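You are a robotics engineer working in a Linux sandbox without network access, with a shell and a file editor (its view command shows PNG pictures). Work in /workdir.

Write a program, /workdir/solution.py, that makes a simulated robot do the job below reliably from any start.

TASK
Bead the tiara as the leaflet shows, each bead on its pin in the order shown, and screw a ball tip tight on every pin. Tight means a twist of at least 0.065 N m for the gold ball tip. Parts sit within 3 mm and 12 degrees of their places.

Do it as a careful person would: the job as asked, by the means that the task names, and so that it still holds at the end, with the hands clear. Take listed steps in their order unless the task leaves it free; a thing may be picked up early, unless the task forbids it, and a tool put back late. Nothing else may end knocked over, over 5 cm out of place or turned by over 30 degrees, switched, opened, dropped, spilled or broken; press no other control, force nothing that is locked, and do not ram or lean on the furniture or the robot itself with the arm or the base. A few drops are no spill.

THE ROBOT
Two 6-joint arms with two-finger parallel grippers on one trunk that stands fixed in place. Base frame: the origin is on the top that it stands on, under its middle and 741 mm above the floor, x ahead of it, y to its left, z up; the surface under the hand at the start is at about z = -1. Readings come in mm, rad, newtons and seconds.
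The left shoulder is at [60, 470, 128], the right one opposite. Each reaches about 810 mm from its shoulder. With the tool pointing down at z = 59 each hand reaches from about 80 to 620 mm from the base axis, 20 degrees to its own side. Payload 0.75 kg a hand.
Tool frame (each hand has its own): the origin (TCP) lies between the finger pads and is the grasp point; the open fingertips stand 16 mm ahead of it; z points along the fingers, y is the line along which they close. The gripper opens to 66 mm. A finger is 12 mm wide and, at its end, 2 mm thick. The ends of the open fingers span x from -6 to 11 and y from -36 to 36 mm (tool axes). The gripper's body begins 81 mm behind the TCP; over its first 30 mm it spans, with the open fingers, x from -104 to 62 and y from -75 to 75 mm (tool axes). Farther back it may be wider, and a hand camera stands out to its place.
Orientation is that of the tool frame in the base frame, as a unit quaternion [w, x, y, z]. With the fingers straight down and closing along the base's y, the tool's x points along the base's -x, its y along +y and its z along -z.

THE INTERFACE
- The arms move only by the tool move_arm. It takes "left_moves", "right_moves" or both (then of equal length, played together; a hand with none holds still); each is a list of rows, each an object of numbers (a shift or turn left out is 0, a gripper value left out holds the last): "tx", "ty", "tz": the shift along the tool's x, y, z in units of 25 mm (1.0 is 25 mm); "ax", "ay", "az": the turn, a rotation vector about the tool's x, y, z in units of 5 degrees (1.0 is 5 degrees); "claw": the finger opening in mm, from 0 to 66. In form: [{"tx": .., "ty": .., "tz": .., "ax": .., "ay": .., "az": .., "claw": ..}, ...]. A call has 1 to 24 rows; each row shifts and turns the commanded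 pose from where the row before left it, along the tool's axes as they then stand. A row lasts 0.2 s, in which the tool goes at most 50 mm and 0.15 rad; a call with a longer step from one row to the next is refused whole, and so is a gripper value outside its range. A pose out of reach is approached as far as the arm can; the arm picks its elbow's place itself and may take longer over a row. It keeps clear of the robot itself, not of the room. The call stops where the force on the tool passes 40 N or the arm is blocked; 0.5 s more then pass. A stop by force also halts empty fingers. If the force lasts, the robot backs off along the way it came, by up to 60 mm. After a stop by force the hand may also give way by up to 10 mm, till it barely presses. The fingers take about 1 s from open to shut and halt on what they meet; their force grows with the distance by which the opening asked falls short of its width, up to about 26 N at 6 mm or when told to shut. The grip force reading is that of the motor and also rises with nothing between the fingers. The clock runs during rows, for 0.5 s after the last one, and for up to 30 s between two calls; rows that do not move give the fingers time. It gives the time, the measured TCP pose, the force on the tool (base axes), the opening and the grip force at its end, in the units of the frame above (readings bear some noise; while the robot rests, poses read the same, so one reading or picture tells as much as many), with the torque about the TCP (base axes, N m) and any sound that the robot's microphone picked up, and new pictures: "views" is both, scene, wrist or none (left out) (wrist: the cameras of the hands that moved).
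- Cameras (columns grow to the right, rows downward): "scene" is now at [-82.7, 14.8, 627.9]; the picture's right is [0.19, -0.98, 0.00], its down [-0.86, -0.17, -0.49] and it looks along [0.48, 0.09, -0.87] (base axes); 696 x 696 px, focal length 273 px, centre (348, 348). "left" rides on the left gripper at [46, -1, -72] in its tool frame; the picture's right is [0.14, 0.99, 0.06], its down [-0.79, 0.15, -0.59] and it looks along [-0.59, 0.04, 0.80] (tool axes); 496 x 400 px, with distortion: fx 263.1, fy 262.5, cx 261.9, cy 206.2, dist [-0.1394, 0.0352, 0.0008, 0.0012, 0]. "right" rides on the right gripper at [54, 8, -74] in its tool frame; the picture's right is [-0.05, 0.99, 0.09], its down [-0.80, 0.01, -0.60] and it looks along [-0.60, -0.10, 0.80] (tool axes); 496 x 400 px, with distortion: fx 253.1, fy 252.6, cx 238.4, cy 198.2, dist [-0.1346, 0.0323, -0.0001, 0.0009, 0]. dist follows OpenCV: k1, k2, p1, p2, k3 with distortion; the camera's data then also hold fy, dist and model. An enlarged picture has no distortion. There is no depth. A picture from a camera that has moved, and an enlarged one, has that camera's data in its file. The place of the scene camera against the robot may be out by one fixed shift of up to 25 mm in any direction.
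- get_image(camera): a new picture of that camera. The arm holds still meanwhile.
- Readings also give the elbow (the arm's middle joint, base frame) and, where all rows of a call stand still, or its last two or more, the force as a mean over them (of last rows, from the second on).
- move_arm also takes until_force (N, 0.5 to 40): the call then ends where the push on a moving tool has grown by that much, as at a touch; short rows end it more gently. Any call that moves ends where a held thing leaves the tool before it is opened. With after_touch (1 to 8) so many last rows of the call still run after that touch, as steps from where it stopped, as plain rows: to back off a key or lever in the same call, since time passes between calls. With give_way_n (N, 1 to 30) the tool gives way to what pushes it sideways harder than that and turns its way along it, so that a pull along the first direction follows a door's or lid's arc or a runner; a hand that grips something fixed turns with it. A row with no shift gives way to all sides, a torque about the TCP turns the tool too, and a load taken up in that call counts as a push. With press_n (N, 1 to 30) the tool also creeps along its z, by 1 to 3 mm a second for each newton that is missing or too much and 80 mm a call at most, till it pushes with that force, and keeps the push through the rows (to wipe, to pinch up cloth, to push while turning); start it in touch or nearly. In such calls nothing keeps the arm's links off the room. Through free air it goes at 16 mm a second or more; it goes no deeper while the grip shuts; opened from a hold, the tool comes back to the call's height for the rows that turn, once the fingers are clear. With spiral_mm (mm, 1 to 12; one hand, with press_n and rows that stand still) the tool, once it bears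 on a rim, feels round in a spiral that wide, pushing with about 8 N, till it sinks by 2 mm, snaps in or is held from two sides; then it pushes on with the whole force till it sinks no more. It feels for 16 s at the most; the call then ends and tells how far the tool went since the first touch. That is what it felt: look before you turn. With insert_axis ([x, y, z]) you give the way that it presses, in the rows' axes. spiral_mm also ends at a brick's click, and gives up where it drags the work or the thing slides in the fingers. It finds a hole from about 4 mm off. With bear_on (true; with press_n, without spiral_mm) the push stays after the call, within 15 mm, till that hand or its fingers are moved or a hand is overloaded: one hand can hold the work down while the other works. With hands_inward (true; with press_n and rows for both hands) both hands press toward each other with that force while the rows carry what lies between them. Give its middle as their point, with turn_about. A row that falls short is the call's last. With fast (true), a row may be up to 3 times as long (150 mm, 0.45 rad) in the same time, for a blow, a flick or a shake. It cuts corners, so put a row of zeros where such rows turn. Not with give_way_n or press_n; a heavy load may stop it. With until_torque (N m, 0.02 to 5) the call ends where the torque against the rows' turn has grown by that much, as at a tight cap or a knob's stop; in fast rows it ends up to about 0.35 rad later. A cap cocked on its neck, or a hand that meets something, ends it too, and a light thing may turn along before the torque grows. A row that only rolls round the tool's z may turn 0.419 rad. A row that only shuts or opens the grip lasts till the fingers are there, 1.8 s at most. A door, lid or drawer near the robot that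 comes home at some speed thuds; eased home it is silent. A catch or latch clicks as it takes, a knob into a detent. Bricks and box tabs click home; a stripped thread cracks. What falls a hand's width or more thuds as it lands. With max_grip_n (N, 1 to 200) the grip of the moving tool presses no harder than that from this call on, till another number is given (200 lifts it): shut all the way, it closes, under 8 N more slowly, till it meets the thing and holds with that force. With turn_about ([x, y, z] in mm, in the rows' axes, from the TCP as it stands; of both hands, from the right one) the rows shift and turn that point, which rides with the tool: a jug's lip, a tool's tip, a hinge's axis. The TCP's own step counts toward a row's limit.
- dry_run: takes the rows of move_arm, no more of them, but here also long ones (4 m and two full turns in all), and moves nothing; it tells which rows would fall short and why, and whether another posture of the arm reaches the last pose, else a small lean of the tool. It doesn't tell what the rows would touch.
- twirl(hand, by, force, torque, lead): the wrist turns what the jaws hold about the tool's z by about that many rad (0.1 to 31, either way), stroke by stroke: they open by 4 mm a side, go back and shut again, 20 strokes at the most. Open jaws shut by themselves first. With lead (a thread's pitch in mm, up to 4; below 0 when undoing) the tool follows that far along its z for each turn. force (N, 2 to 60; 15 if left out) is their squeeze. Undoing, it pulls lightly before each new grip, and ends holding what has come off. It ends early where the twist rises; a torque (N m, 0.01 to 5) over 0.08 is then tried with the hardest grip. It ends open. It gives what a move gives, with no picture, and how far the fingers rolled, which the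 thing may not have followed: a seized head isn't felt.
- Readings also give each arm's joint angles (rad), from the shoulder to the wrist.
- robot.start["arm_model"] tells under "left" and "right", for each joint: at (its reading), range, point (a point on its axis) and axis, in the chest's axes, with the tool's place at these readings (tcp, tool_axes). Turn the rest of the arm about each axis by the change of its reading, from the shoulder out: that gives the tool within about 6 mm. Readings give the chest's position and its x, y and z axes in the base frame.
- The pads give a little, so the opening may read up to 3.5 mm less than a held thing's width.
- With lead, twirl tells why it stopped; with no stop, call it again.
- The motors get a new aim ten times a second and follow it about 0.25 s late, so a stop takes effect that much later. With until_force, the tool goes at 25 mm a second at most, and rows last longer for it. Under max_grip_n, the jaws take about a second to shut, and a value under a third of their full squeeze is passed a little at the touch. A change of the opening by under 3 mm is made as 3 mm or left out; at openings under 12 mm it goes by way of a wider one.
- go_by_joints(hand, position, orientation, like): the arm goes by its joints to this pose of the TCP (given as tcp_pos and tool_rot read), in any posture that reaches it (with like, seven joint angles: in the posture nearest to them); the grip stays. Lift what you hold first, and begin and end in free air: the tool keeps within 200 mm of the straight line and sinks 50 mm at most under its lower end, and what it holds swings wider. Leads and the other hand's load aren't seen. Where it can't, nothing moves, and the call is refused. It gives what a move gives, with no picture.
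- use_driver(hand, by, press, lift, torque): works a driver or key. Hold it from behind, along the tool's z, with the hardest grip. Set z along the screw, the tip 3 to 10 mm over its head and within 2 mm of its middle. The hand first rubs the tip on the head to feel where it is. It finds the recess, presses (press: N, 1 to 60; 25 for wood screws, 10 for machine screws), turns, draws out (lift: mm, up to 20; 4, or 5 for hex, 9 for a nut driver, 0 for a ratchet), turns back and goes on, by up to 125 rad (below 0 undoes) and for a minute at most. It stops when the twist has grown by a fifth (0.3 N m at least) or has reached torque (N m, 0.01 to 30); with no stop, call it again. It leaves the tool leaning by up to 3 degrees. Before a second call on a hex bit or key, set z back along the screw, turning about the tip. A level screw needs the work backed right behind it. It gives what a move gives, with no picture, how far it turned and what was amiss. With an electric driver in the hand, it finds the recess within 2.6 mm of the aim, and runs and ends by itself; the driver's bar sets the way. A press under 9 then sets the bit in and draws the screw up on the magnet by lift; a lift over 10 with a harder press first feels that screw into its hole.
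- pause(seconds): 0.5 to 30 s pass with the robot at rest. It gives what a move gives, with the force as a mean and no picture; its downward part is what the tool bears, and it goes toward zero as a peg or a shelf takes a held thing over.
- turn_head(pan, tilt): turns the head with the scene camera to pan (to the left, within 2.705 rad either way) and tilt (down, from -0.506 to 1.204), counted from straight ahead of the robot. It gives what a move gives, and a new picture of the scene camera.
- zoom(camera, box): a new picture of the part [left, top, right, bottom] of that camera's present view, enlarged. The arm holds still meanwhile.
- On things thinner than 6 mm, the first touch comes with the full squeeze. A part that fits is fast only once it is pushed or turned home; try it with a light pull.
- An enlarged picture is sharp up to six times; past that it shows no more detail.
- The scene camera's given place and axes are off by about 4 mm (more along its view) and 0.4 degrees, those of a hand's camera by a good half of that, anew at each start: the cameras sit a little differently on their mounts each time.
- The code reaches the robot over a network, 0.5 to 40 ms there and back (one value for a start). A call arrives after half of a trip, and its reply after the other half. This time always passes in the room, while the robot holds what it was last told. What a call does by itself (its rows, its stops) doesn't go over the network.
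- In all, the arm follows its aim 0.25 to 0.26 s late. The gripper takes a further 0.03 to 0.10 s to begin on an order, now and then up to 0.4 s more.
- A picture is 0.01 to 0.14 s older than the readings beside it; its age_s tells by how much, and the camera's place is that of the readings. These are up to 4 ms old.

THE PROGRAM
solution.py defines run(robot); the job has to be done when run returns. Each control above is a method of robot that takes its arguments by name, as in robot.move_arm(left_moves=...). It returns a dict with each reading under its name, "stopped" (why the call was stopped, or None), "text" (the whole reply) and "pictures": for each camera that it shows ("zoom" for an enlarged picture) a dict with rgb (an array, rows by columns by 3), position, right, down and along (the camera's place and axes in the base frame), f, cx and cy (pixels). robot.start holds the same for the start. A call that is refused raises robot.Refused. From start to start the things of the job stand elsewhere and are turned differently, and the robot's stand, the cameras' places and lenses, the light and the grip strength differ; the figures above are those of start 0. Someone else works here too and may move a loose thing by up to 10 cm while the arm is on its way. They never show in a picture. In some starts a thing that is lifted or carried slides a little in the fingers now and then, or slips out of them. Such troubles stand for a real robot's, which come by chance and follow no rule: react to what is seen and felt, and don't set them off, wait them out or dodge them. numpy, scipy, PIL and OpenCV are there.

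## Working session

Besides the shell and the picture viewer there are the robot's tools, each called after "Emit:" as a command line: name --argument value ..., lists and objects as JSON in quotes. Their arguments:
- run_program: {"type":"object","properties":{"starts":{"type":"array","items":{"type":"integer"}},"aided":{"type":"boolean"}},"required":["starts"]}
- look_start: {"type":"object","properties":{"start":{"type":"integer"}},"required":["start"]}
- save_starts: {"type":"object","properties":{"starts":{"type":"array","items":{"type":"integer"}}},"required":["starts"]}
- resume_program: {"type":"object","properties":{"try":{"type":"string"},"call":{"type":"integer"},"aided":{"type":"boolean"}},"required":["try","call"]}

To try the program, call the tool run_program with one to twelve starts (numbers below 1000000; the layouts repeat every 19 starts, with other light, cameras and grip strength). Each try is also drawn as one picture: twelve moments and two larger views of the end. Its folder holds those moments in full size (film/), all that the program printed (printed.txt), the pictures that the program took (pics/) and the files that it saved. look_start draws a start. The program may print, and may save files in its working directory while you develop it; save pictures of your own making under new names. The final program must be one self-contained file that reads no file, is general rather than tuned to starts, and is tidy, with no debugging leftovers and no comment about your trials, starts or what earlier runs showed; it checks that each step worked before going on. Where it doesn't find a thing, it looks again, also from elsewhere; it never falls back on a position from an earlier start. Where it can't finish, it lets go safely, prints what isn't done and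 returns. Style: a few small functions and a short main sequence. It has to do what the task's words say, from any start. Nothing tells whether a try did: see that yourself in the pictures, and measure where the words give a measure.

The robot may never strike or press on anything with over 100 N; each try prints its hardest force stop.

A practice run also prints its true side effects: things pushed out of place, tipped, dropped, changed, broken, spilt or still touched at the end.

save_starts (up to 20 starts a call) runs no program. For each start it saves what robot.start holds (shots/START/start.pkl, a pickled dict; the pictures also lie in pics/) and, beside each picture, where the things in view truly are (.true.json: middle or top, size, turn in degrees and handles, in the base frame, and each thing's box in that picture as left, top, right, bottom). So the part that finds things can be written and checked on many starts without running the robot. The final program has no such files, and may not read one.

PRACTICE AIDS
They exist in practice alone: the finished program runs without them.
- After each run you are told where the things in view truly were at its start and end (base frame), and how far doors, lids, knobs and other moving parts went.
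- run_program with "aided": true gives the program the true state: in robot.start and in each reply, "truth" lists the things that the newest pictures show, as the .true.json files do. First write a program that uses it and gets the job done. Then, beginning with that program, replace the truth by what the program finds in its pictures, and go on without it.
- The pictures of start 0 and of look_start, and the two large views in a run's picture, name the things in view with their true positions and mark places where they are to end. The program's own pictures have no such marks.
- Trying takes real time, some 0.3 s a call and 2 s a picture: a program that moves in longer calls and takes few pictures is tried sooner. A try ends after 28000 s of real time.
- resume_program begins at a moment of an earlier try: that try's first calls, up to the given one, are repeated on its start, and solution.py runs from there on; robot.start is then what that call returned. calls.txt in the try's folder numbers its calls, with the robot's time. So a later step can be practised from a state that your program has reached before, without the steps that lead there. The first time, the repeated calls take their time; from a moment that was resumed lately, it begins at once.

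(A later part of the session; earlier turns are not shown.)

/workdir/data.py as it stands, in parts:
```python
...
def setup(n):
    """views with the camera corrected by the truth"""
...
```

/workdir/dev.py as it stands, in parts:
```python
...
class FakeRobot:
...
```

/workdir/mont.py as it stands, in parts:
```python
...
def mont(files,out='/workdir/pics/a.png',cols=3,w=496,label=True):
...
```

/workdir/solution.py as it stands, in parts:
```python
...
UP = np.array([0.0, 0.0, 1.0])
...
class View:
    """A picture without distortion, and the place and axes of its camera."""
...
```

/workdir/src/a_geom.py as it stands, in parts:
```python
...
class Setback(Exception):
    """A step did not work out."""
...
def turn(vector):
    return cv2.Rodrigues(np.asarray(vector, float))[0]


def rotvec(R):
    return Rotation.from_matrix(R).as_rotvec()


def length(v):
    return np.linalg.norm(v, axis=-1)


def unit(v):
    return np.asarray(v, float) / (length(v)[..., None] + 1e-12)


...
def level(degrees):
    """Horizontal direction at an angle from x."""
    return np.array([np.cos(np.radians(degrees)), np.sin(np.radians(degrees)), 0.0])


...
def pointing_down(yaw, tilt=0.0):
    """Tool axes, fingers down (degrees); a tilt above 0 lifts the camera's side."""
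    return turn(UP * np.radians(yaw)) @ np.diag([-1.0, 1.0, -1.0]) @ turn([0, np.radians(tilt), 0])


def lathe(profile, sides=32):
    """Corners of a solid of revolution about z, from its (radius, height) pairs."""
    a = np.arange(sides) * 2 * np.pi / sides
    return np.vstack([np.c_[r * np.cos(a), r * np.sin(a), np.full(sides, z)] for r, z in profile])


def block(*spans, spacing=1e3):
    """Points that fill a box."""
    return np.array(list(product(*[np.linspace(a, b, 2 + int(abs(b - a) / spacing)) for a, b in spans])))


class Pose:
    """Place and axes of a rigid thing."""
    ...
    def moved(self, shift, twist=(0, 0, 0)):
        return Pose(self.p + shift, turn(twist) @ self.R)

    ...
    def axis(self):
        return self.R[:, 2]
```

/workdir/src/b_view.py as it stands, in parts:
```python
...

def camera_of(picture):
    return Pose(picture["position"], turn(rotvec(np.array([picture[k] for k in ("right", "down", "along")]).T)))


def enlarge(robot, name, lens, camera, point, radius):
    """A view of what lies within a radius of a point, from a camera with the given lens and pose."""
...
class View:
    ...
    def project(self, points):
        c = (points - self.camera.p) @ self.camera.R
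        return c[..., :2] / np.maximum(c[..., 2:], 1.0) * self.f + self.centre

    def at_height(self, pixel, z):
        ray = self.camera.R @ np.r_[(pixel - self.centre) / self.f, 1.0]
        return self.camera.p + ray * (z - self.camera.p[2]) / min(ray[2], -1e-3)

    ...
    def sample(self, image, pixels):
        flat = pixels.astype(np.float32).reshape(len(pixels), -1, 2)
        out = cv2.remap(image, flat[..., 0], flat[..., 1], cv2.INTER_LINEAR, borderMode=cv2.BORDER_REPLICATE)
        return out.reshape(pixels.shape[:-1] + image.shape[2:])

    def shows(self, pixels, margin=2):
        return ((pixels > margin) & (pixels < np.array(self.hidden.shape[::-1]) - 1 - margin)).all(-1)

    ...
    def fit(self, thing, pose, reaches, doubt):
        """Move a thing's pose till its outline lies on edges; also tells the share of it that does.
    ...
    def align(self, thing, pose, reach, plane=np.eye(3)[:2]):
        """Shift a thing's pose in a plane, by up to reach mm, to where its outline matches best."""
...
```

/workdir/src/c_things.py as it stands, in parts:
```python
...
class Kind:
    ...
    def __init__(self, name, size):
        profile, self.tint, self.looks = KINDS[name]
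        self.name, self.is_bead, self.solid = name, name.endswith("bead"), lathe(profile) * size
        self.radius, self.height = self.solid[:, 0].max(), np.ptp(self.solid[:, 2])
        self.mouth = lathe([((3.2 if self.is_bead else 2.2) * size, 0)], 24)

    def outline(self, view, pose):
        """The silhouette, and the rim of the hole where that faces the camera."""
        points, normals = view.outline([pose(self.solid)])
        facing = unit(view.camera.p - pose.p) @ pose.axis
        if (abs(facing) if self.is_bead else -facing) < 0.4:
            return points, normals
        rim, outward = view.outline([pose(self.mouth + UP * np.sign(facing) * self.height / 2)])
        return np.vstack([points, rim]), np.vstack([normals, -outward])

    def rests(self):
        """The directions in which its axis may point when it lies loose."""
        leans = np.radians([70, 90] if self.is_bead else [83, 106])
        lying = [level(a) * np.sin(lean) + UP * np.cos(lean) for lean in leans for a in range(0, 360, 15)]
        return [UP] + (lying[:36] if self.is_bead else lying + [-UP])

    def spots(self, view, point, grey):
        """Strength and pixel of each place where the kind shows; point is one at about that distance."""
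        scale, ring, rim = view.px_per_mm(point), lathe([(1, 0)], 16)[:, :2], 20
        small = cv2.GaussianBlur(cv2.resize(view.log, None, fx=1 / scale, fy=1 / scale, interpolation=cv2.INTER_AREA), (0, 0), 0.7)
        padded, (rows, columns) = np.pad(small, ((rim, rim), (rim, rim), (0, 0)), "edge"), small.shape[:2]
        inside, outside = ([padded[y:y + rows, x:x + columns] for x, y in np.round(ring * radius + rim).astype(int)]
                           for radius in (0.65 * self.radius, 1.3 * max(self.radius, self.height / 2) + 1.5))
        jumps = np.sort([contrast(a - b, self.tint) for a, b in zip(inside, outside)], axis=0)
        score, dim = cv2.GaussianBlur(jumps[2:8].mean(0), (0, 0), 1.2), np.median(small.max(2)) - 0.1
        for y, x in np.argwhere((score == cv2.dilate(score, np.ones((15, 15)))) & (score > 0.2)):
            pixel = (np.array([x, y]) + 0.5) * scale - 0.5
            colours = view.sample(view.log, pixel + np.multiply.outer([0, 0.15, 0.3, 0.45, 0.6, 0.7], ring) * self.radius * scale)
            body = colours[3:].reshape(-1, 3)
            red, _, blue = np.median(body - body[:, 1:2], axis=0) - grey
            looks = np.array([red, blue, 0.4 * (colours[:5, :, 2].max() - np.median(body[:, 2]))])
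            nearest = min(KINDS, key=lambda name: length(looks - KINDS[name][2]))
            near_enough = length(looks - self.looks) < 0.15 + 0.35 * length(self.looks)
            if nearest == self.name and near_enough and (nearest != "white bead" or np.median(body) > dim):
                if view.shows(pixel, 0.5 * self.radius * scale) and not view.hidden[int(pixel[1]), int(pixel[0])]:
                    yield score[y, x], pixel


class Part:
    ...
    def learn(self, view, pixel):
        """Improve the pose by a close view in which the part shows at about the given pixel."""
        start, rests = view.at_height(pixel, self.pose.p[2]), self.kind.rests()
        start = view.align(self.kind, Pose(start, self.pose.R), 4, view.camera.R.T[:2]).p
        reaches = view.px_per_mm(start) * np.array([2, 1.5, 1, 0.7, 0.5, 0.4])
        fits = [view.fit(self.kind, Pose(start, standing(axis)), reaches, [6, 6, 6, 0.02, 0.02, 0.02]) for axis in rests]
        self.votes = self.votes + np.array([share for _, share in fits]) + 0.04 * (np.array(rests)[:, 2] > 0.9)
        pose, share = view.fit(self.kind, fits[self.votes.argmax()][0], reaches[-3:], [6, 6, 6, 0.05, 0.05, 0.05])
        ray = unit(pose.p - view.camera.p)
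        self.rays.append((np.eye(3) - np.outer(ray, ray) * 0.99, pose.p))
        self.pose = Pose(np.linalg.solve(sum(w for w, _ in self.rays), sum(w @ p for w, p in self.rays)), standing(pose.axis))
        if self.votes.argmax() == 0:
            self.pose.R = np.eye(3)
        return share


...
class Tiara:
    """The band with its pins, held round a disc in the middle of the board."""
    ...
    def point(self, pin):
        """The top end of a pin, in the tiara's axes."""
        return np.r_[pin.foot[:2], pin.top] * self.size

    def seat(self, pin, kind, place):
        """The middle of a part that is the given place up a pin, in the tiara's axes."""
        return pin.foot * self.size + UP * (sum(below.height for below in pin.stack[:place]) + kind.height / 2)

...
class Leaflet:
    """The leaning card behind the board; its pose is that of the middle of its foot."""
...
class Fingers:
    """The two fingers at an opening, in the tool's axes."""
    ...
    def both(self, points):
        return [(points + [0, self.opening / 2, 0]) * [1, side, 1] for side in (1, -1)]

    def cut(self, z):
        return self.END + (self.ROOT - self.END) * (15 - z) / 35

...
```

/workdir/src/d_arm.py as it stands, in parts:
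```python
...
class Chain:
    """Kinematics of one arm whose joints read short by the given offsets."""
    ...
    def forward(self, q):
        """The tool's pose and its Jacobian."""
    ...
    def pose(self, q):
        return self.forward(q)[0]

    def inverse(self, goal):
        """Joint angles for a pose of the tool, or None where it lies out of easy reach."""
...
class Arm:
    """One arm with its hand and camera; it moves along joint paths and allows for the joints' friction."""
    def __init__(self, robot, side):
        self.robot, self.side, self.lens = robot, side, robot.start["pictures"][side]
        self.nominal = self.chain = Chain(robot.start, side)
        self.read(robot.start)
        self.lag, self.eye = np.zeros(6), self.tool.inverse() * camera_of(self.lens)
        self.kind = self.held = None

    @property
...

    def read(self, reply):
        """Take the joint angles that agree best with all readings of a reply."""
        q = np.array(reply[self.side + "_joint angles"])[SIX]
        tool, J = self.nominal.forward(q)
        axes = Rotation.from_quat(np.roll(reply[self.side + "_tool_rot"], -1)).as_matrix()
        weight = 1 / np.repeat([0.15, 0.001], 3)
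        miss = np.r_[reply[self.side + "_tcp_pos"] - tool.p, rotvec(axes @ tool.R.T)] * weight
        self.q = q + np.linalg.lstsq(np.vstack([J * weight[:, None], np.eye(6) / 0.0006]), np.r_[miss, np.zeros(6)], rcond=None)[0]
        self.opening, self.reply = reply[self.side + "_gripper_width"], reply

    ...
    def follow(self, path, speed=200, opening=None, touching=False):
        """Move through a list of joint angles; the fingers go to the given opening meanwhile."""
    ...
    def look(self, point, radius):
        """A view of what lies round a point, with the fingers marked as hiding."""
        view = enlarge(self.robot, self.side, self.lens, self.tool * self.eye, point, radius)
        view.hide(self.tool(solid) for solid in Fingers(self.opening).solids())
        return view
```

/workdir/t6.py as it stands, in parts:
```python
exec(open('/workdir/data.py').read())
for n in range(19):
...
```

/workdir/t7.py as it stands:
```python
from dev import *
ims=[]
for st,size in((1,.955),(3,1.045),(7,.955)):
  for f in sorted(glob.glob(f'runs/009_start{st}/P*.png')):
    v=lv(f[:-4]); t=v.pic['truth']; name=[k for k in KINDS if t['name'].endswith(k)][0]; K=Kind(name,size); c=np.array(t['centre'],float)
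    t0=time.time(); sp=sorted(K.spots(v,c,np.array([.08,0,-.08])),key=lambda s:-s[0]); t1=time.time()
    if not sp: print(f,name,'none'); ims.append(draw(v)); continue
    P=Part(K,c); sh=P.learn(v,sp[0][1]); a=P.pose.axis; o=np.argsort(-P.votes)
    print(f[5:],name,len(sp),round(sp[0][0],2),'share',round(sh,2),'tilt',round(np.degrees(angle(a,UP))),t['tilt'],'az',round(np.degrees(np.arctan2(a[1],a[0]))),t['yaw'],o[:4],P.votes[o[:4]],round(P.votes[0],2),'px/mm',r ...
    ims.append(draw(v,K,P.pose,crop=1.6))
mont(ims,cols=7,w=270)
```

View /workdir/pics/a.png

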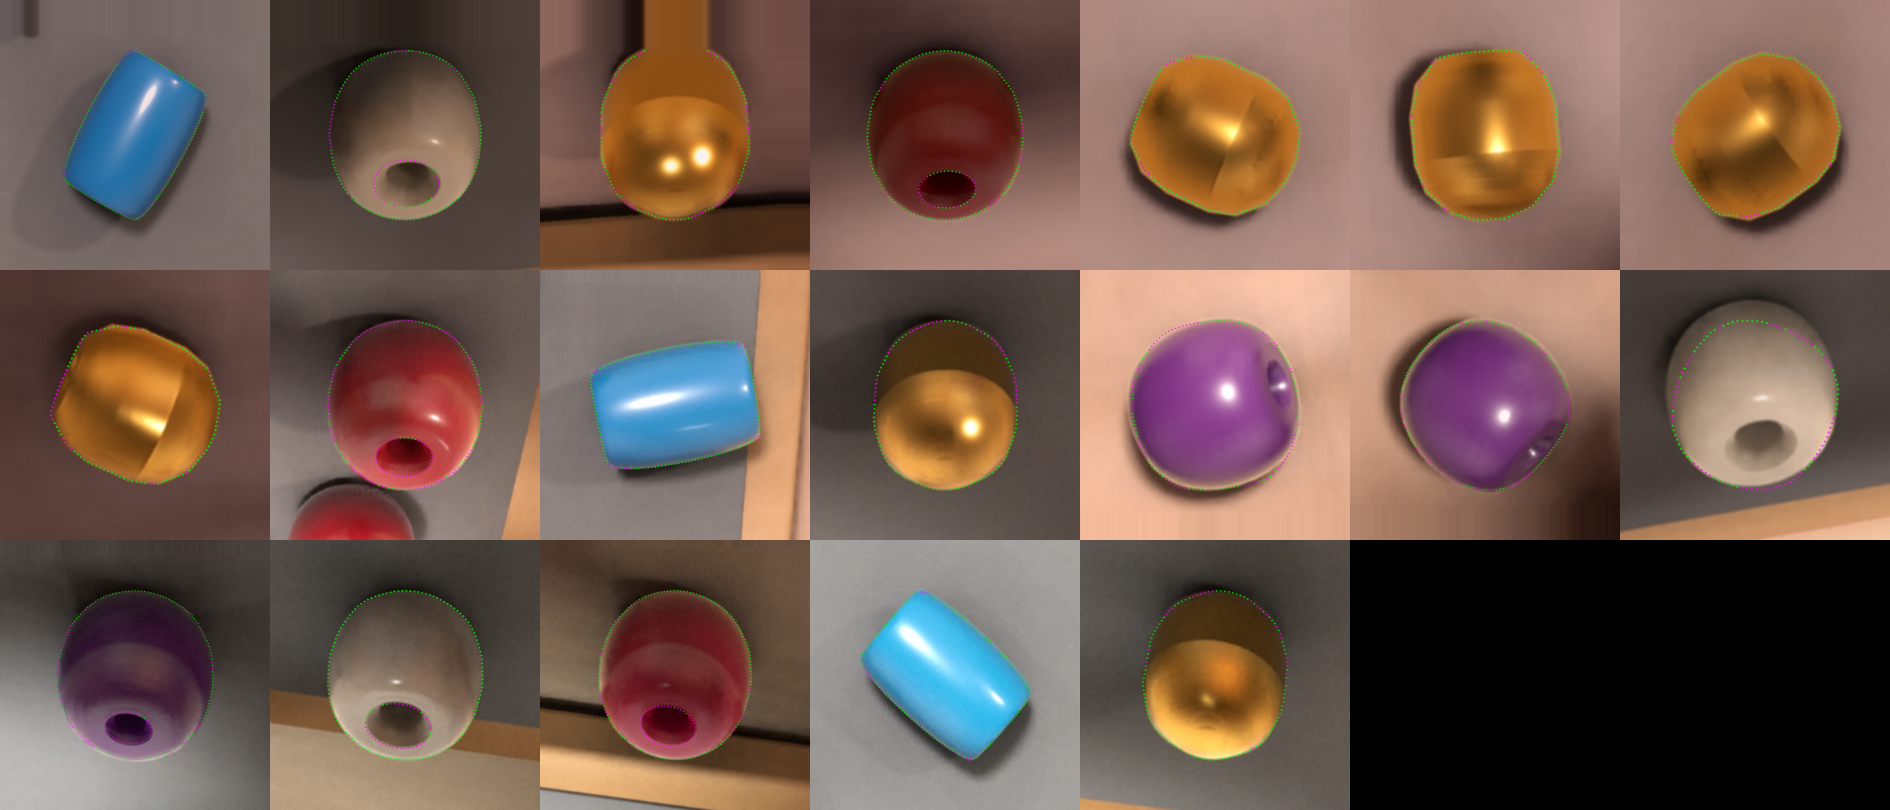

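```bash
cd /workdir; python3 - <<'E'
s=open('src/c_things.py').read()
a=s.index('    def outline(self, view, pose):\n        """The silhouette, and'); b=s.index('    def rests(self)')
s=s[:a]+'''    def rim(self, view, pose, radius):
        """A circle round the hole that faces the camera, if one does."""
        facing = unit(view.camera.p - pose.p) @ pose.axis
        if (abs(facing) if self.is_bead else -facing) > 0.3:
            return pose(lathe([(radius * self.bore, np.sign(facing) * self.height / 2)], 24))

    def outline(self, view, pose):
        points, normals = view.outline([pose(self.solid)])
        rim = self.rim(view, pose, 1)
        if rim is None:
            return points, normals
        rim, outward = view.outline([rim])
        return np.vstack([points, rim]), np.vstack([normals, -outward])

    def hole_shows(self, view, pose):
        """Above 0 where the hole is seen as dark as it should be at this pose, below 0 where it is missing."""
        if self.rim(view, pose, 1) is None:
            return 0.0
        hole, face = (view.sample(view.log, view.project(self.rim(view, pose, radius))[None]).max(2) for radius in (0.6, 1.3))
        return np.tanh(np.median(face - hole) / 0.3) - 0.4

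'''+s[b:]
s=s.replace("self.mouth = lathe([((3.2 if self.is_bead else 2.2) * size, 0)], 24)","self.bore = (3.2 if self.is_bead else 2.2) * size")
s=s.replace("np.array([share for _, share in fits]) + 0.04","np.array([share + 0.3 * self.kind.hole_shows(view, pose) for pose, share in fits]) + 0.04")
open('src/c_things.py','w').write(s)
E
python3 t7.py
cat > t8.py <<'E'
exec(open('/workdir/data.py').read())
ims=[]
for n in (2,3,11,15):
    T,V,tr,_,_=setup(n); s=T.size; out=np.zeros((600,1280,3),np.uint8)
    g=np.stack(np.meshgrid(np.arange(320,-320,-.5),np.arange(130,-170,-.5)),-1)[...,::-1]; P=T.pose(np.dstack([g*s,np.zeros(g.shape[:2])]))
    best=np.full(g.shape[:2],1e9)
    for i in range(6):
        v=V[f'tile{i}']; u=v.project(P); d=abs(u-348).max(-1); im=v.sample(v.pic['rgb'][:,:,::-1].copy(),u); m=d<best; out[m]=im[m]; best[m]=d[m]
    for y in range(-300,301,50): cv2.line(out,(int((320-y)*2),0),(int((320-y)*2),12),(0,0,255)); cv2.putText(out,str(y),(int((320-y)*2),25),0,.4,(0,0,255))
    for x in range(-150,130,50): cv2.line(out,(0,int((130-x)*2)),(12,int((130-x)*2)),(0,0,255)); cv2.putText(out,str(x),(14,int((130-x)*2)),0,.4,(0,0,255))
    ims.append(out)
mont(ims[:2],cols=1,w=1280)
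E
python3 t8.py
```

```text
009_start1/P0.png blue bead 1 0.88 share 0.93 tilt 90 90 az 152 61.0 [35 23 29  5] [0.89 0.38 0.34 0.32] 0.13 px/mm 10.8 0.0 0.4
009_start1/P1.png white bead 1 0.67 share 0.87 tilt 0 0 az 0 135.0 [ 0 19 33 26] [1.02 0.55 0.52 0.51] 1.02 px/mm 10.8 0.0 0.36
009_start1/P2.png ball tip 1 0.57 share 0.82 tilt 0 0 az 0 13.0 [ 0 13 14 38] [0.81 0.63 0.62 0.59] 0.81 px/mm 11.2 0.0 0.39
009_start1/P3.png red bead 1 0.64 share 0.78 tilt 0 0 az 0 33.0 [ 0  1  7 19] [0.99 0.63 0.52 0.52] 0.99 px/mm 9.9 0.0 0.34
009_start1/P4.png ball tip 1 0.91 share 0.92 tilt 83 83 az 61 -40.0 [ 5 29 41 17] [0.9  0.88 0.73 0.7 ] 0.63 px/mm 9.9 0.0 0.29
009_start1/P5.png ball tip 1 0.91 share 0.93 tilt 83 83 az 61 -40.0 [ 5 29 41 17] [0.89 0.74 0.71 0.71] 0.59 px/mm 10.0 0.0 0.28
009_start1/P6.png ball tip 1 0.92 share 0.92 tilt 83 83 az 61 -40.0 [ 5 29 17  6] [0.9  0.89 0.71 0.66] 0.65 px/mm 9.9 0.0 0.29
009_start1/P7.png ball tip 1 0.85 share 0.83 tilt 83 83 az 61 -40.0 [ 5  6 16  4] [0.78 0.68 0.65 0.62] 0.42 px/mm 9.9 0.0 0.3
009_start3/P0.png red bead 2 0.65 share 0.61 tilt 0 0 az 0 150.0 [ 0  4 32 20] [0.77 0.53 0.51 0.51] 0.77 px/mm 8.7 0.0 0.36
009_start3/P1.png blue bead 1 0.73 share 0.91 tilt 90 90 az 105 11.0 [32  2 20 26] [0.91 0.35 0.28 0.28] 0.08 px/mm 8.6 0.0 0.32
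009_start3/P2.png ball tip 1 0.77 share 0.81 tilt 0 0 az 0 50.0 [ 0 14 13 38] [0.83 0.7  0.67 0.61] 0.83 px/mm 8.9 0.0 0.32
009_start3/P3.png purple bead 1 0.58 share 0.59 tilt 70 111 az 0 14.0 [ 1 19 20 32] [0.59 0.58 0.58 0.53] 0.36 px/mm 7.8 0.0 0.27
009_start3/P4.png purple bead 1 0.56 share 0.59 tilt 90 111 az 14 14.0 [26  1  2 32] [0.57 0.55 0.55 0.53] 0.28 px/mm 8.4 0.0 0.3
009_start3/P5.png white bead 1 0.86 share 0.49 tilt 0 0 az 0 68.0 [ 0 19 32 30] [0.63 0.51 0.5  0.48] 0.63 px/mm 8.3 0.0 0.24
009_start7/P0.png purple bead 1 0.45 share 0.67 tilt 0 0 az 0 -50.0 [ 0 19  1 25] [0.86 0.5  0.48 0.46] 0.86 px/mm 10.6 0.0 0.32
009_start7/P1.png white bead 1 0.29 share 0.95 tilt 0 0 az 0 25.0 [ 0 25 32  1] [1.14 0.62 0.61 0.6 ] 1.14 px/mm 10.7 0.0 0.34
009_start7/P2.png red bead 1 0.55 share 0.71 tilt 0 0 az 0 174.0 [ 0  1 30 25] [0.9  0.64 0.6  0.6 ] 0.9 px/mm 10.6 0.0 0.3
009_start7/P3.png blue bead 1 0.71 share 0.94 tilt 90 90 az 57 -31.0 [29  5 23  6] [0.72 0.53 0.4  0.34] 0.14 px/mm 10.8 0.0 0.33
009_start7/P4.png ball tip 1 0.78 share 0.89 tilt 0 0 az 0 75.0 [ 0 13 37 38] [0.92 0.7  0.69 0.59] 0.92 px/mm 10.6 0.0 0.32
```

View /workdir/pics/a.png

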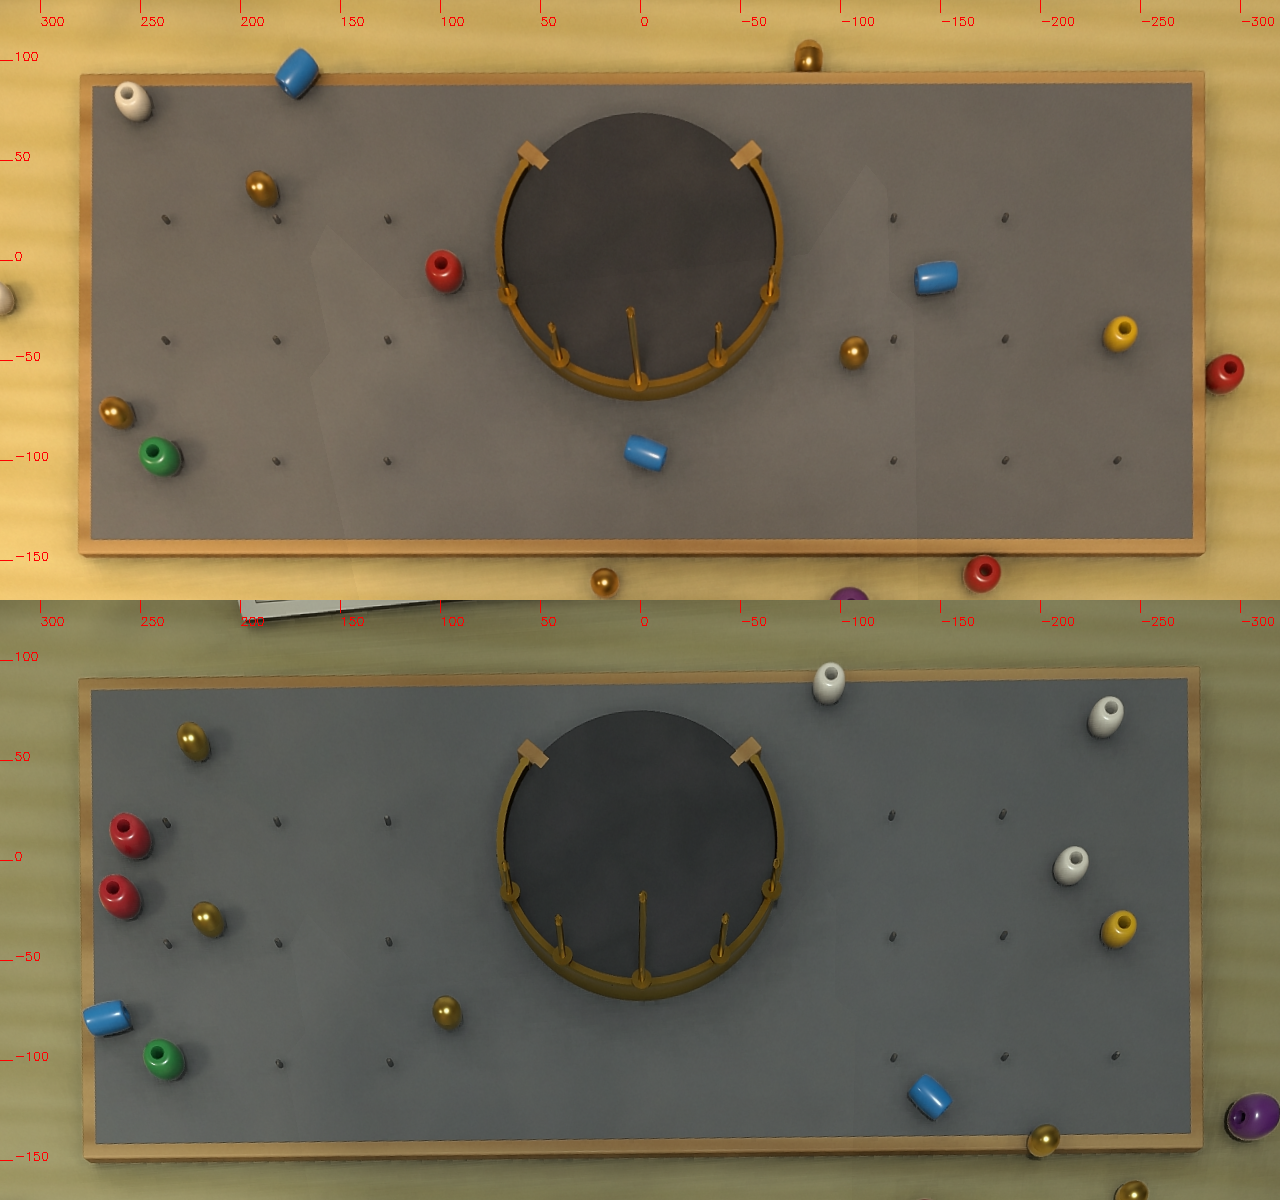

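```bash
cd /workdir; cat > src/e_bench.py <<'E'


# ---------------------------------------------------------------- the bench and ways through it

class Bench:
    """What stands on the table, and where a hand may go among it."""

    PEGS = np.array(list(product((-101, -41, 19), (-236, -181, -126, 126, 181, 236), [0])))
    CLIPS = np.array([-68 * level(131), -68 * level(-131)])

    def __init__(self):
        self.tiara, self.leaflet, self.loose = Tiara(), Leaflet(), []

    def slabs(self, points):
        """For table, board, disc and band: how far points lie outside each, and how far above it."""
        x, y, z = np.moveaxis(self.tiara.pose.inverse()(points) / self.tiara.size, -1, 0)
        r = np.hypot(x, y)
        outside = [r * 0 - 1e3, np.maximum(abs(x + 26) - 120, abs(y) - 280), r - 66, np.maximum(abs(r - 68) - 2.5, x - 48)]
        return np.array(outside) * self.tiara.size, np.array([z + 11.5, z, z - 12, z - 15]) * self.tiara.size

    def floor(self, point):
        """The point under a point on which a thing would come to rest."""
        outside, above = self.slabs(point)
        return point - UP * above[:3][outside[:3] < 0].min()

    def columns(self, but):
        """Top middle and radius of each upright round obstacle."""
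        tiara, size = self.tiara, self.tiara.size
        fixed = [(peg + UP * 4, 1.5) for peg in self.PEGS * size] + [(clip + UP * 19, 9) for clip in self.CLIPS * size]
        for pin in tiara.pins:
            fixed += [(pin.foot * size, 5)] + [(tiara.point(pin), 4)] * (pin is not but)
            fixed += [(tiara.seat(pin, kind, i) + UP * kind.height * 0.4, kind.radius) for i, kind in enumerate(pin.stack)]
        loose = [(part.pose.p + UP * part.kind.reach, part.kind.reach + 1) for part in self.loose if part is not but]
        own = [([0, 0, 50], 62), ([60, 470, 170], 100), ([60, -470, 170], 100)]
        return np.array([[*top, radius] for top, radius in [(tiara.pose(top), radius) for top, radius in fixed] + loose + own])

    def gaps(self, points, columns):
        """The distance of each point from each obstacle."""
        outside, above = self.slabs(points)
        x, y, z = self.leaflet.pose.inverse()(points).T
        card = np.maximum.reduce([(z * Leaflet.lean - x) * 0.86 - 4, abs(y) - Leaflet.half_width - 4, z - Leaflet.height - 4])
        lamp, wall = length(np.c_[x - 60, y - 350, z - 300]) - 100, 170 - x
        pole = np.hypot(points[:, 0] + 0.13 * points[:, 2], points[:, 1]) - 42
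        near = columns[length(columns[:, :2] - points[:, :2].mean(0)) < 220 + columns[:, 3]]
        beside = np.hypot(points[:, 0] - near[:, :1], points[:, 1] - near[:, 1:2]) - near[:, 3:]
        return np.vstack([np.maximum(outside, above), card, lamp, wall, pole, np.maximum(beside, points[:, 2] - near[:, 2:3])])

    def stances(self, arm, site, tilt, point, opening, but=None, rise=20):
        """Cost and pose of each way to have a site at a point of the tool, tilted against the site's axis; best first."""
        (cloud, margin), columns, found = arm.cloud(opening), self.columns(but), []
        for spin in range(0, 360, 15):
            R = site.R @ pointing_down(spin, tilt)
            pose = Pose(site.p - R @ point, R)
            if pose.axis[2] > -0.45 or abs(R[2, 1]) > 0.3:
                continue
            gaps = (self.gaps(pose(cloud), columns) - margin).min(1)
            q = arm.chain.inverse(pose) if gaps.min() > 0 else None
            if q is not None and arm.chain.inverse(pose.moved(UP * rise)) is not None:
                strain = 0.1 * q[5] ** 2 + 0.3 * q[3] ** 2 + 3 * np.exp(-3 * q[2]) + 10 * abs(R[2, 1])
                found.append((3 * np.exp(-gaps / 5).sum() + strain, pose))
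        return sorted(found, key=lambda way: way[0])

    def is_clear(self, arm, path):
        """Whether the hand keeps clear along a list of joint angles, by more the farther it is from both ends."""
        (cloud, margin), columns = arm.cloud(arm.opening, laden=True), self.columns(None)
        steps = [q for a, b in zip(path, path[1:]) for q in np.linspace(a, b, 2 + int(abs(b - a).max() / 0.03))]
        hands = [arm.chain.pose(q)(cloud) for q in steps]
        gaps = np.array([(self.gaps(hand, columns) - margin).min() for hand in hands])
        out, back = (np.array([length(hand - hands[end]).mean() for hand in hands]) for end in (0, -1))
        return (gaps >= np.minimum.reduce([out * 0.2 + min(gaps[0], 2) - 2, back * 0.2 + min(gaps[-1], 2) - 2, out * 0 + 10])).all()

    def route(self, arm, start, goal, detour=True):
        """Joint angles that lead to a goal, as low over the table as is safe."""
        for rises in sorted(product((0, 25, 55, 100, 160), repeat=2), key=sum):
            path = [arm.raised(start, rises[0]), arm.raised(goal, rises[1]), goal]
            if self.is_clear(arm, [start] + path):
                return path
        if not detour:
            raise Setback(f"there is no free way for the {arm.side} arm")
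        return self.route(arm, start, arm.waypoint, False) + self.route(arm, arm.waypoint, goal, False)
E
python3 - <<'E'
s=open('/workdir/src/d_arm.py').read()
s=s.replace('''        self.kind = self.held = None
''','''        self.held, self.grey, outward = None, np.zeros(2), 1 if side == "left" else -1
        self.park, self.waypoint = (self.nominal.inverse(Pose([230, y * outward, 170], pointing_down(0))) for y in (430, 200))
''')
s=s.replace('''    def read(self, reply):''','''    def cloud(self, opening, laden=False):
        """Points on the hand in the tool's axes, and the margin that each needs."""
        fingers, across = Fingers(opening), np.linspace(0, 1, 3)[:, None, None]
        sections = np.array([fingers.cut(z) for z in range(15, -40, -5)])
        sections = (sections[:, :2].reshape(-1, 3) * across + sections[:, 2:].reshape(-1, 3) * (1 - across)).reshape(-1, 3)
        points = np.vstack([*fingers.both(sections), *fingers.both(block((-24, 32), (4, 28), (-36, -62), spacing=20)),
                            block((-24, 27), (-76, 76), (-64, -100), spacing=20), block((-104, -45), (-25, 25), (-86, -145), spacing=26),
                            self.eye(block((-14, 14), (-14, 14), (-28, 2), spacing=16)), block((-36, 36), (-36, 36), (-115, -235), spacing=40)])
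        if laden and self.held:
            points = np.vstack([points, self.held.pose(self.held.kind.solid[::4])])
        return points, 0.5 + 0.07 * np.maximum(15 - points[:, 2], 0)

    def raised(self, q, rise):
        """Joint angles with the whole arm swung up at the shoulder, so that the hand rises by about that much."""
        tool, J = self.chain.forward(q)
        return q + np.eye(6)[1] * rise * np.sign(J[2, 1]) / max(abs(J[2, 1]), 250)

    def read(self, reply):''')
open('/workdir/src/d_arm.py','w').write(s)
s=open('/workdir/src/c_things.py').read()
s=s.replace("        self.bore = (3.2","        self.reach, self.bore = max(self.radius, self.height / 2), (3.2").replace("1.3 * max(self.radius, self.height / 2) + 1.5","1.3 * self.reach + 1.5")
s=s.replace("red, _, blue = np.median(body - body[:, 1:2], axis=0) - grey\n            looks = np.array([red, blue, 0.4 * (colours[:5, :, 2].max() - np.median(body[:, 2]))])","looks = np.r_[hue(body) - grey, 0.4 * (colours[:5, :, 2].max() - np.median(body[:, 2]))]")
s=s.replace('''    def outline(self, view, pose):
        eye, solids''','''    def grey(self, view, pose):
        """The hue of the board round the band."""
        pixels = view.project(pose(lathe([(85, 0), (95, 0)]) * self.size))
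        return hue(view.sample(view.log, pixels[view.shows(pixels) & (view.sample(view.hidden, pixels) == 0)]))

    def outline(self, view, pose):
        eye, solids''')
open('/workdir/src/c_things.py','w').write(s)
s=open('/workdir/src/b_view.py').read()
s=s.replace('''def camera_of(picture):''','''def hue(colours):
    """Red and blue against green, of a list of log colours."""
    return np.median(colours[:, ::2] - colours[:, 1:2], axis=0)


def camera_of(picture):''')
open('/workdir/src/b_view.py','w').write(s)
E
sed -i 's/np.array(\[.08,0,-.08\])/np.array([.08,-.08])/' t7.py
cat > src/f_cell.py <<'E'


# ---------------------------------------------------------------- finding things and getting the arms true

def best(fits):
    return max(fits, key=lambda fit: fit[1])


class Cell:
    """The robot at its bench."""

    def __init__(self, robot):
        self.robot, self.bench, self.arms = robot, Bench(), [Arm(robot, side) for side in ("left", "right")]
        self.tiara, self.lens, self.head, self.grey = self.bench.tiara, None, None, np.zeros(2)

    def park(self, arms):
        for arm in arms:
            if abs(arm.q - arm.park).max() > 0.05:
                arm.follow(self.bench.route(arm, arm.q, arm.park))

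    def go(self, arm, pose, opening=None):
        """Take a tool to a pose in free air, with the other arm out of the way."""
        goal = arm.chain.inverse(pose)
        if goal is None:
            raise Setback(f"a pose is out of the {arm.side} arm's reach")
        self.park(other for other in self.arms if other is not arm)
        arm.follow(self.bench.route(arm, arm.q, goal), opening=opening)

    def overlook(self, point, radius):
        return enlarge(self.robot, "scene", self.lens, self.head, np.array(point, float), radius)

    def find_kit(self, pan=0.0):
        """Find tiara and leaflet from the head; gives the view that shows them."""
        self.lens = self.robot.turn_head(pan=pan, tilt=1.1)["pictures"]["scene"]
        self.head = camera_of(self.lens)
        view, tiara = self.overlook([400, 15, 60], 380), self.tiara
        starts = [view.align(tiara, Pose([290, 15, z]), 170) for z in (-40, 5, 50)]
        pose, share = best(view.fit(tiara, view.align(tiara, start.moved(0, UP * yaw), 12), [4, 4, 3, 2, 2], [20, 20, 20, 0.005, 0.005, 0.05])
                           for start in starts for yaw in (-0.1, 0, 0.1))
        if share < 0.55:
            raise Setback("the tiara is not seen")
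        self.grey, tiara.pose = tiara.grey(view, pose), Pose(view.at_height(view.project(pose.p), 5), pose.R)
        self.find_leaflet(view)
        return view

    def find_leaflet(self, view):
        leaflet, near = self.bench.leaflet, self.tiara.pose * Pose([150, -10, -9])
        starts = [view.align(leaflet, near.moved(UP * z, UP * yaw), 90) for z in (-15, 15) for yaw in (-0.12, -0.04, 0.04, 0.12)]
        pose, share = best(view.fit(leaflet, start, [12, 8, 6, 4, 3, 2], [30, 30, 15, 0.005, 0.01, 0.1]) for start in starts)
        leaflet.pose = Pose(view.at_height(view.project(pose.p), near.p[2]), pose.R) if share > 0.55 else near * Pose([-40, 0, 0])

    def true_eye(self, arm):
        """Find where a hand's camera sits, from the sight of its open fingers."""
        view = enlarge(self.robot, arm.side, arm.lens, arm.eye, np.array([3.0, 0, 0]), 45)
        pose, share = view.fit(Fingers(arm.opening), Pose([0, 0, 0]), [12, 12, 8, 6, 4, 3, 2], [3, 3, 3, 0.001, 0.001, 0.001])
        if share > 0.6:
            arm.eye = pose.inverse() * arm.eye
        return share > 0.6

    def sight_tiara(self, arm, doubt):
        """The tiara's pose per unit of size in the axes of a hand's camera, or None; doubt is in mm."""
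        tiara = self.tiara
        view = arm.look(tiara.pose([-15, 0, 20]), 100 + doubt)
        starts = [view.align(tiara, tiara.pose.moved(UP * z * doubt), 10 + 1.5 * doubt) for z in (-0.5, 0, 0.5)]
        pose, share = best(view.fit(tiara, view.align(tiara, start.moved(0, UP * yaw * (doubt + 20)), 6), [6, 6, 4, 4, 3, 2, 2], [15] * 3 + [0.06] * 3)
                           for start in starts for yaw in (-0.002, 0, 0.002))
        if share > 0.55:
            arm.grey, seen = tiara.grey(view, pose), view.camera.inverse() * pose
            return Pose(seen.p / tiara.size, seen.R)

    def solve(self, sightings, near):
        """Find the tiara's pose and size and each joint's offset, so that all sightings agree."""
        def unpack(x):
            return Pose(x[:3], turn(UP * x[3])), x[4], dict(zip(self.arms, x[5:].reshape(2, 6)))

        def misses(x):
            pose, size, offsets = unpack(x)
            told = [arm.nominal.pose(q + offsets[arm]) * arm.eye * Pose(seen.p * size, seen.R) for arm, q, seen in sightings]
            return np.r_[(x - prior) / doubt, np.ravel([np.r_[(t([-30, 0, 20]) - pose([-30, 0, 20])) / 0.6, rotvec(t.R @ pose.R.T) / 0.006] for t in told])]

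        prior = np.r_[near.p, rotvec(near.R)[2], 1, np.zeros(12)]
        doubt = np.r_[25, 25, 10, 0.015, 0.05, np.radians([0.8, 0.8, 0.8, 3, 2, 5] * 2)]
        rough = least_squares(misses, prior, x_scale=doubt, loss="soft_l1", f_scale=2, max_nfev=30)
        self.tiara.pose, self.tiara.size, offsets = unpack(least_squares(misses, rough.x, x_scale=doubt, loss="cauchy", f_scale=3, max_nfev=15).x)
        for arm in self.arms:
            arm.chain = Chain(self.robot.start, arm.side, offsets[arm])

    def calibrate(self):
        """Look at the tiara from many sides with both hands, to learn where the hands truly are."""
        sightings, near = [], self.tiara.pose
        for arm, outward in zip(self.arms, (1, -1)):
            count, eye_found = 0, self.true_eye(arm)
            for yaw, tilt, gap in VIEWPOINTS:
                R = pointing_down(yaw * outward, tilt)
                pose = Pose(self.tiara.pose([-15, 0, 20]) - R @ [-25, 0, gap], R)
                if count < 8 and arm.chain.inverse(pose) is not None and self.bench.room(arm, pose) > 15:
                    self.go(arm, pose)
                    eye_found, seen = eye_found or self.true_eye(arm), self.sight_tiara(arm, 40 / (1 + 2 * count))
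                    if seen:
                        sightings, count = sightings + [(arm, arm.q, seen)], count + 1
                        self.solve(sightings, near)
            if count < 4:
                raise Setback(f"the {arm.side} hand does not see the tiara well enough")


# Yaw, tilt and distance of the views by which a hand is made true.
VIEWPOINTS = [(0, -10, 170), (-60, 15, 160), (-60, -25, 200), (100, 20, 170), (40, -25, 160), (-140, -20, 170), (110, -20, 200),
              (-130, 10, 150), (-20, 25, 200), (20, -15, 220), (-90, -10, 150), (70, 5, 150), (160, 20, 170), (-30, -35, 190)]
E
python3 - <<'E'
s=open('/workdir/src/e_bench.py').read()
s=s.replace('''    def stances(self''','''    def room(self, arm, pose):
        cloud, margin = arm.cloud(arm.opening)
        return (self.gaps(pose(cloud), self.columns(None)) - margin).min()

    def stances(self''')
open('/workdir/src/e_bench.py','w').write(s)
E
cat > t9.py <<'E'
exec(open('/workdir/data.py').read())
R=FakeRobot('runs/011_start2/start.pkl'); C=Cell(R)
print(C.arms[0].park,C.arms[1].park,C.arms[0].waypoint,len(C.arms[0].cloud(66)[0]))
for n in range(19):
    T=setup(n)[0]; C.tiara.pose,C.tiara.size=T.pose,T.size; C.bench.leaflet.pose=T.pose*Pose([135,-10,-9]); s=''
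    for arm,o in zip(C.arms,(1,-1)):
        q=arm.park; t0=time.time()
        for yaw,tilt,gap in VIEWPOINTS:
            Rm=pointing_down(yaw*o,tilt); P=Pose(T.pose([-15,0,20])-Rm@[-25,0,gap],Rm); g=arm.chain.inverse(P)
            if g is None: s+='r'
            elif C.bench.room(arm,P)<15: s+='c'
            else:
                try: p=C.bench.route(arm,q,g); s+='.' if len(p)==3 else 'D'; q=g
                except Setback: s+='X'
        s+=' '
    print(n,T.pose.p,s,round(time.time()-t0,1))
E
python3 t9.py
```

```text
[ 0.23 -0.61  2.31  0.    1.44  0.23] [ 0.23 -0.61  2.31  0.    1.44  0.23] [ 1.01 -0.11  1.89  0.    1.36  1.01] 432
0 [357.02  44.61   9.68] .r..r.r.r..... rr..rrrrrr.r..  0.2
1 [314.18 102.47   1.29] ......r.r..... rr..rrrrrr.rrc  0.1
2 [244.91 -11.68  11.  ] .r..r.r.rr...c .r..r.r.r....c  0.3
3 [262.6  -23.12  11.05] .r..r.rrrr...c .r..r.r.r.....  0.3
4 [358.21  23.17   4.02] .r..r.rrrr.... .r..rrrrrr.r..  0.2
5 [335.15  53.19   7.  ] .r....r.r..... rr..rrrrrr.r..  0.2
6 [340.42 -11.13   4.7 ] .r..r.rrrr.r.. .r..r.rrrr....  0.3
7 [235.4  39.5   1. ] ......r.r..... .r..r.rrrr...c  0.3
8 [319.79  32.85   8.65] .r..r.r.r..... .r..rrrrrr.r..  0.2
9 [293.3  -67.83   5.02] rr..rrrrrr.r.c ......r.r.....  0.4
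10 [318.08   5.41   0.61] .r..r.r.rr.... .r..r.rrrr....  0.3
11 [280.57   9.48   7.31] .r..r.r.rr.... .r..r.rrrr....  0.3
12 [298.93  45.19   3.26] .r....r.r..... .r..r.rrrr.r..  0.2
13 [207.58  87.63   3.  ] ....c.r....... rr.rr.rrrr.rcc  0.1
14 [314.74 -66.77   1.72] rr..rrrrrr.r.. .r....r.r.....  0.3
15 [335.28  21.11   3.02] .r..r.r.r..... .r..r.rrrr.r..  0.2
16 [319.36 -33.03   8.96] .r..rrrrrr.r.. .r..r.r.r.....  0.4
17 [334.01 -33.37   7.74] .r..rrrrrr.r.. .r..r.r.r.....  0.3
18 [242.07  46.39   3.  ] ......r.r..... .r..r.rrrr...c  0.2
```

```bash
cd /workdir; python3 - <<'E'
s=open('/workdir/src/f_cell.py').read()
a=s.index('    def calibrate(self):')
s=s[:a]+'''    def viewpoints(self, arm):
        """Poses from which a hand sees the tiara, each as unlike the earlier ones as can be."""
        poses = []
        for gap, lean, tilt, yaw in product((190, 140), (0, -0.35, 0.35), (0, -15, 15, -30, 30), range(0, 360, 30)):
            R = pointing_down(yaw, tilt) @ turn([lean, 0, 0])
            poses.append(Pose(self.tiara.pose([-15, 0, 20]) - R @ [-25, 0, gap], R))
        poses = [(pose, arm.chain.inverse(pose.moved(pose.axis * -10))) for pose in poses if self.bench.room(arm, pose) > 25]
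        poses = [(pose, q * [3, 3, 3, 1, 1, 0.5]) for pose, q in poses if q is not None and abs(q[5]) < 2.6]
        apart = np.full(len(poses), np.inf)
        for _ in range(min(len(poses), 14)):
            pose, q = poses[apart.argmax()]
            apart = np.minimum(apart, [length(other - q) for _, other in poses])
            yield pose

    def calibrate(self):
        """Look at the tiara from many sides with both hands, to learn where the hands truly are."""
        sightings, near = [], self.tiara.pose
        for arm in self.arms:
            count, eye_found = 0, self.true_eye(arm)
            for pose in self.viewpoints(arm):
                if count < 8 and arm.chain.inverse(pose) is not None:
                    self.go(arm, pose)
                    eye_found, seen = eye_found or self.true_eye(arm), self.sight_tiara(arm, 40 / (1 + 2 * count))
                    if seen:
                        sightings, count = sightings + [(arm, arm.q, seen)], count + 1
                        self.solve(sightings, near)
            if count < 4:
                raise Setback(f"the {arm.side} hand does not see the tiara well enough")
'''
open('/workdir/src/f_cell.py','w').write(s)
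E
cat > dbg.py <<'E'


# ---- development only
import pickle, time, os
np.set_printoptions(precision=2, suppress=True, linewidth=170)
_N = [0]
def _save(view, tag, **k):
    n = f"v{_N[0]:03d}_{tag}"; _N[0] += 1; view.name = n
    pic = dict(view.pic); cv2.imwrite(n + ".png", pic.pop("rgb")[:, :, ::-1])
    pic.update(k, cam=(view.camera.p, view.camera.R), hidden=np.packbits(view.hidden > 0)); pickle.dump(pic, open(n + ".pkl", "wb"))
_vi = View.__init__
def _vinit(self, picture, camera): _vi(self, picture, camera); self.pic = picture
View.__init__ = _vinit
_look = Arm.look
def _lk(self, point, radius):
    v = _look(self, point, radius)
    _save(v, self.side[0], q=self.q, side=self.side, opening=self.opening, tool=(self.tool.p, self.tool.R), eye=(self.eye.p, self.eye.R), point=point, grey=self.grey,
          held=self.held and (self.held.kind.name, self.held.pose.p, self.held.pose.R), tiara=(CELL.tiara.pose.p, CELL.tiara.pose.R, CELL.tiara.size, [[k.name for k in p.stack] for p in CELL.tiara.pins]))
    return v
Arm.look = _lk
_ci = Cell.__init__
def _cinit(self, robot):
    global CELL
    CELL = self; _ci(self, robot)
Cell.__init__ = _cinit
_ov = Cell.overlook
def _over(self, point, radius):
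    v = _ov(self, point, radius); _save(v, "s", point=point); return v
Cell.overlook = _over
def state(c):
    return dict(tiara=(c.tiara.pose.p.tolist(), rotvec(c.tiara.pose.R).tolist(), float(c.tiara.size)), leaflet=(c.bench.leaflet.pose.p.tolist(), rotvec(c.bench.leaflet.pose.R).tolist()),
                arms=[((a.nominal.at - a.chain.at).tolist(), a.eye.p.tolist(), rotvec(a.eye.R).tolist(), a.grey.tolist()) for a in c.arms])
def restore(c, s):
    P = lambda p, r: Pose(p, turn(r))
    c.tiara.pose, c.tiara.size, c.bench.leaflet.pose = P(*s["tiara"][:2]), s["tiara"][2], P(*s["leaflet"])
    for a, (o, p, r, g) in zip(c.arms, s["arms"]): a.chain, a.eye, a.grey = Chain(c.robot.start, a.side, np.array(o)), P(p, r), np.array(g)
E
cat > x1.py <<'E'
_solve = Cell.solve
def _sv(self, sightings, near):
    a,q,seen=sightings[-1]; t=a.chain.pose(q)*a.eye*Pose(seen.p*self.tiara.size,seen.R); e0=t.p-self.tiara.pose.p
    _solve(self, sightings, near)
    t=a.chain.pose(q)*a.eye*Pose(seen.p*self.tiara.size,seen.R)
    print(a.side[0], 'pre',e0,'post',t.p-self.tiara.pose.p, np.degrees(rotvec(t.R@self.tiara.pose.R.T)), self.tiara.pose.p, round(self.tiara.size,3), np.degrees(a.nominal.at-a.chain.at))
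    pickle.dump([(a.side,q,s.p,s.R) for a,q,s in sightings],open('sight.pkl','wb'))
Cell.solve=_sv
def run(robot):
    pickle.dump(robot.start,open('start.pkl','wb'))
    c=Cell(robot)
    for a in c.arms: a.follow([a.park])
    c.find_kit(); print(c.tiara.pose.p,c.bench.leaflet.pose.p)
    c.calibrate(); c.park(c.arms); print(_N); pickle.dump(state(c),open('state.pkl','wb'))
    try: print(os.listdir('/workdir')[:3])
    except Exception as e: print(e)
    robot.turn_head(pan=2.5,tilt=-.5)
E
cat > b.sh <<'E'
#!/bin/bash
cd /workdir; cat src/*.py "$@" > solution.py; python3 -c "exec(compile(open('solution.py').read(),'solution.py','exec'))" && wc -l solution.py
E
chmod +x b.sh; ./b.sh dbg.py x1.py
```

```text
802 solution.py
```

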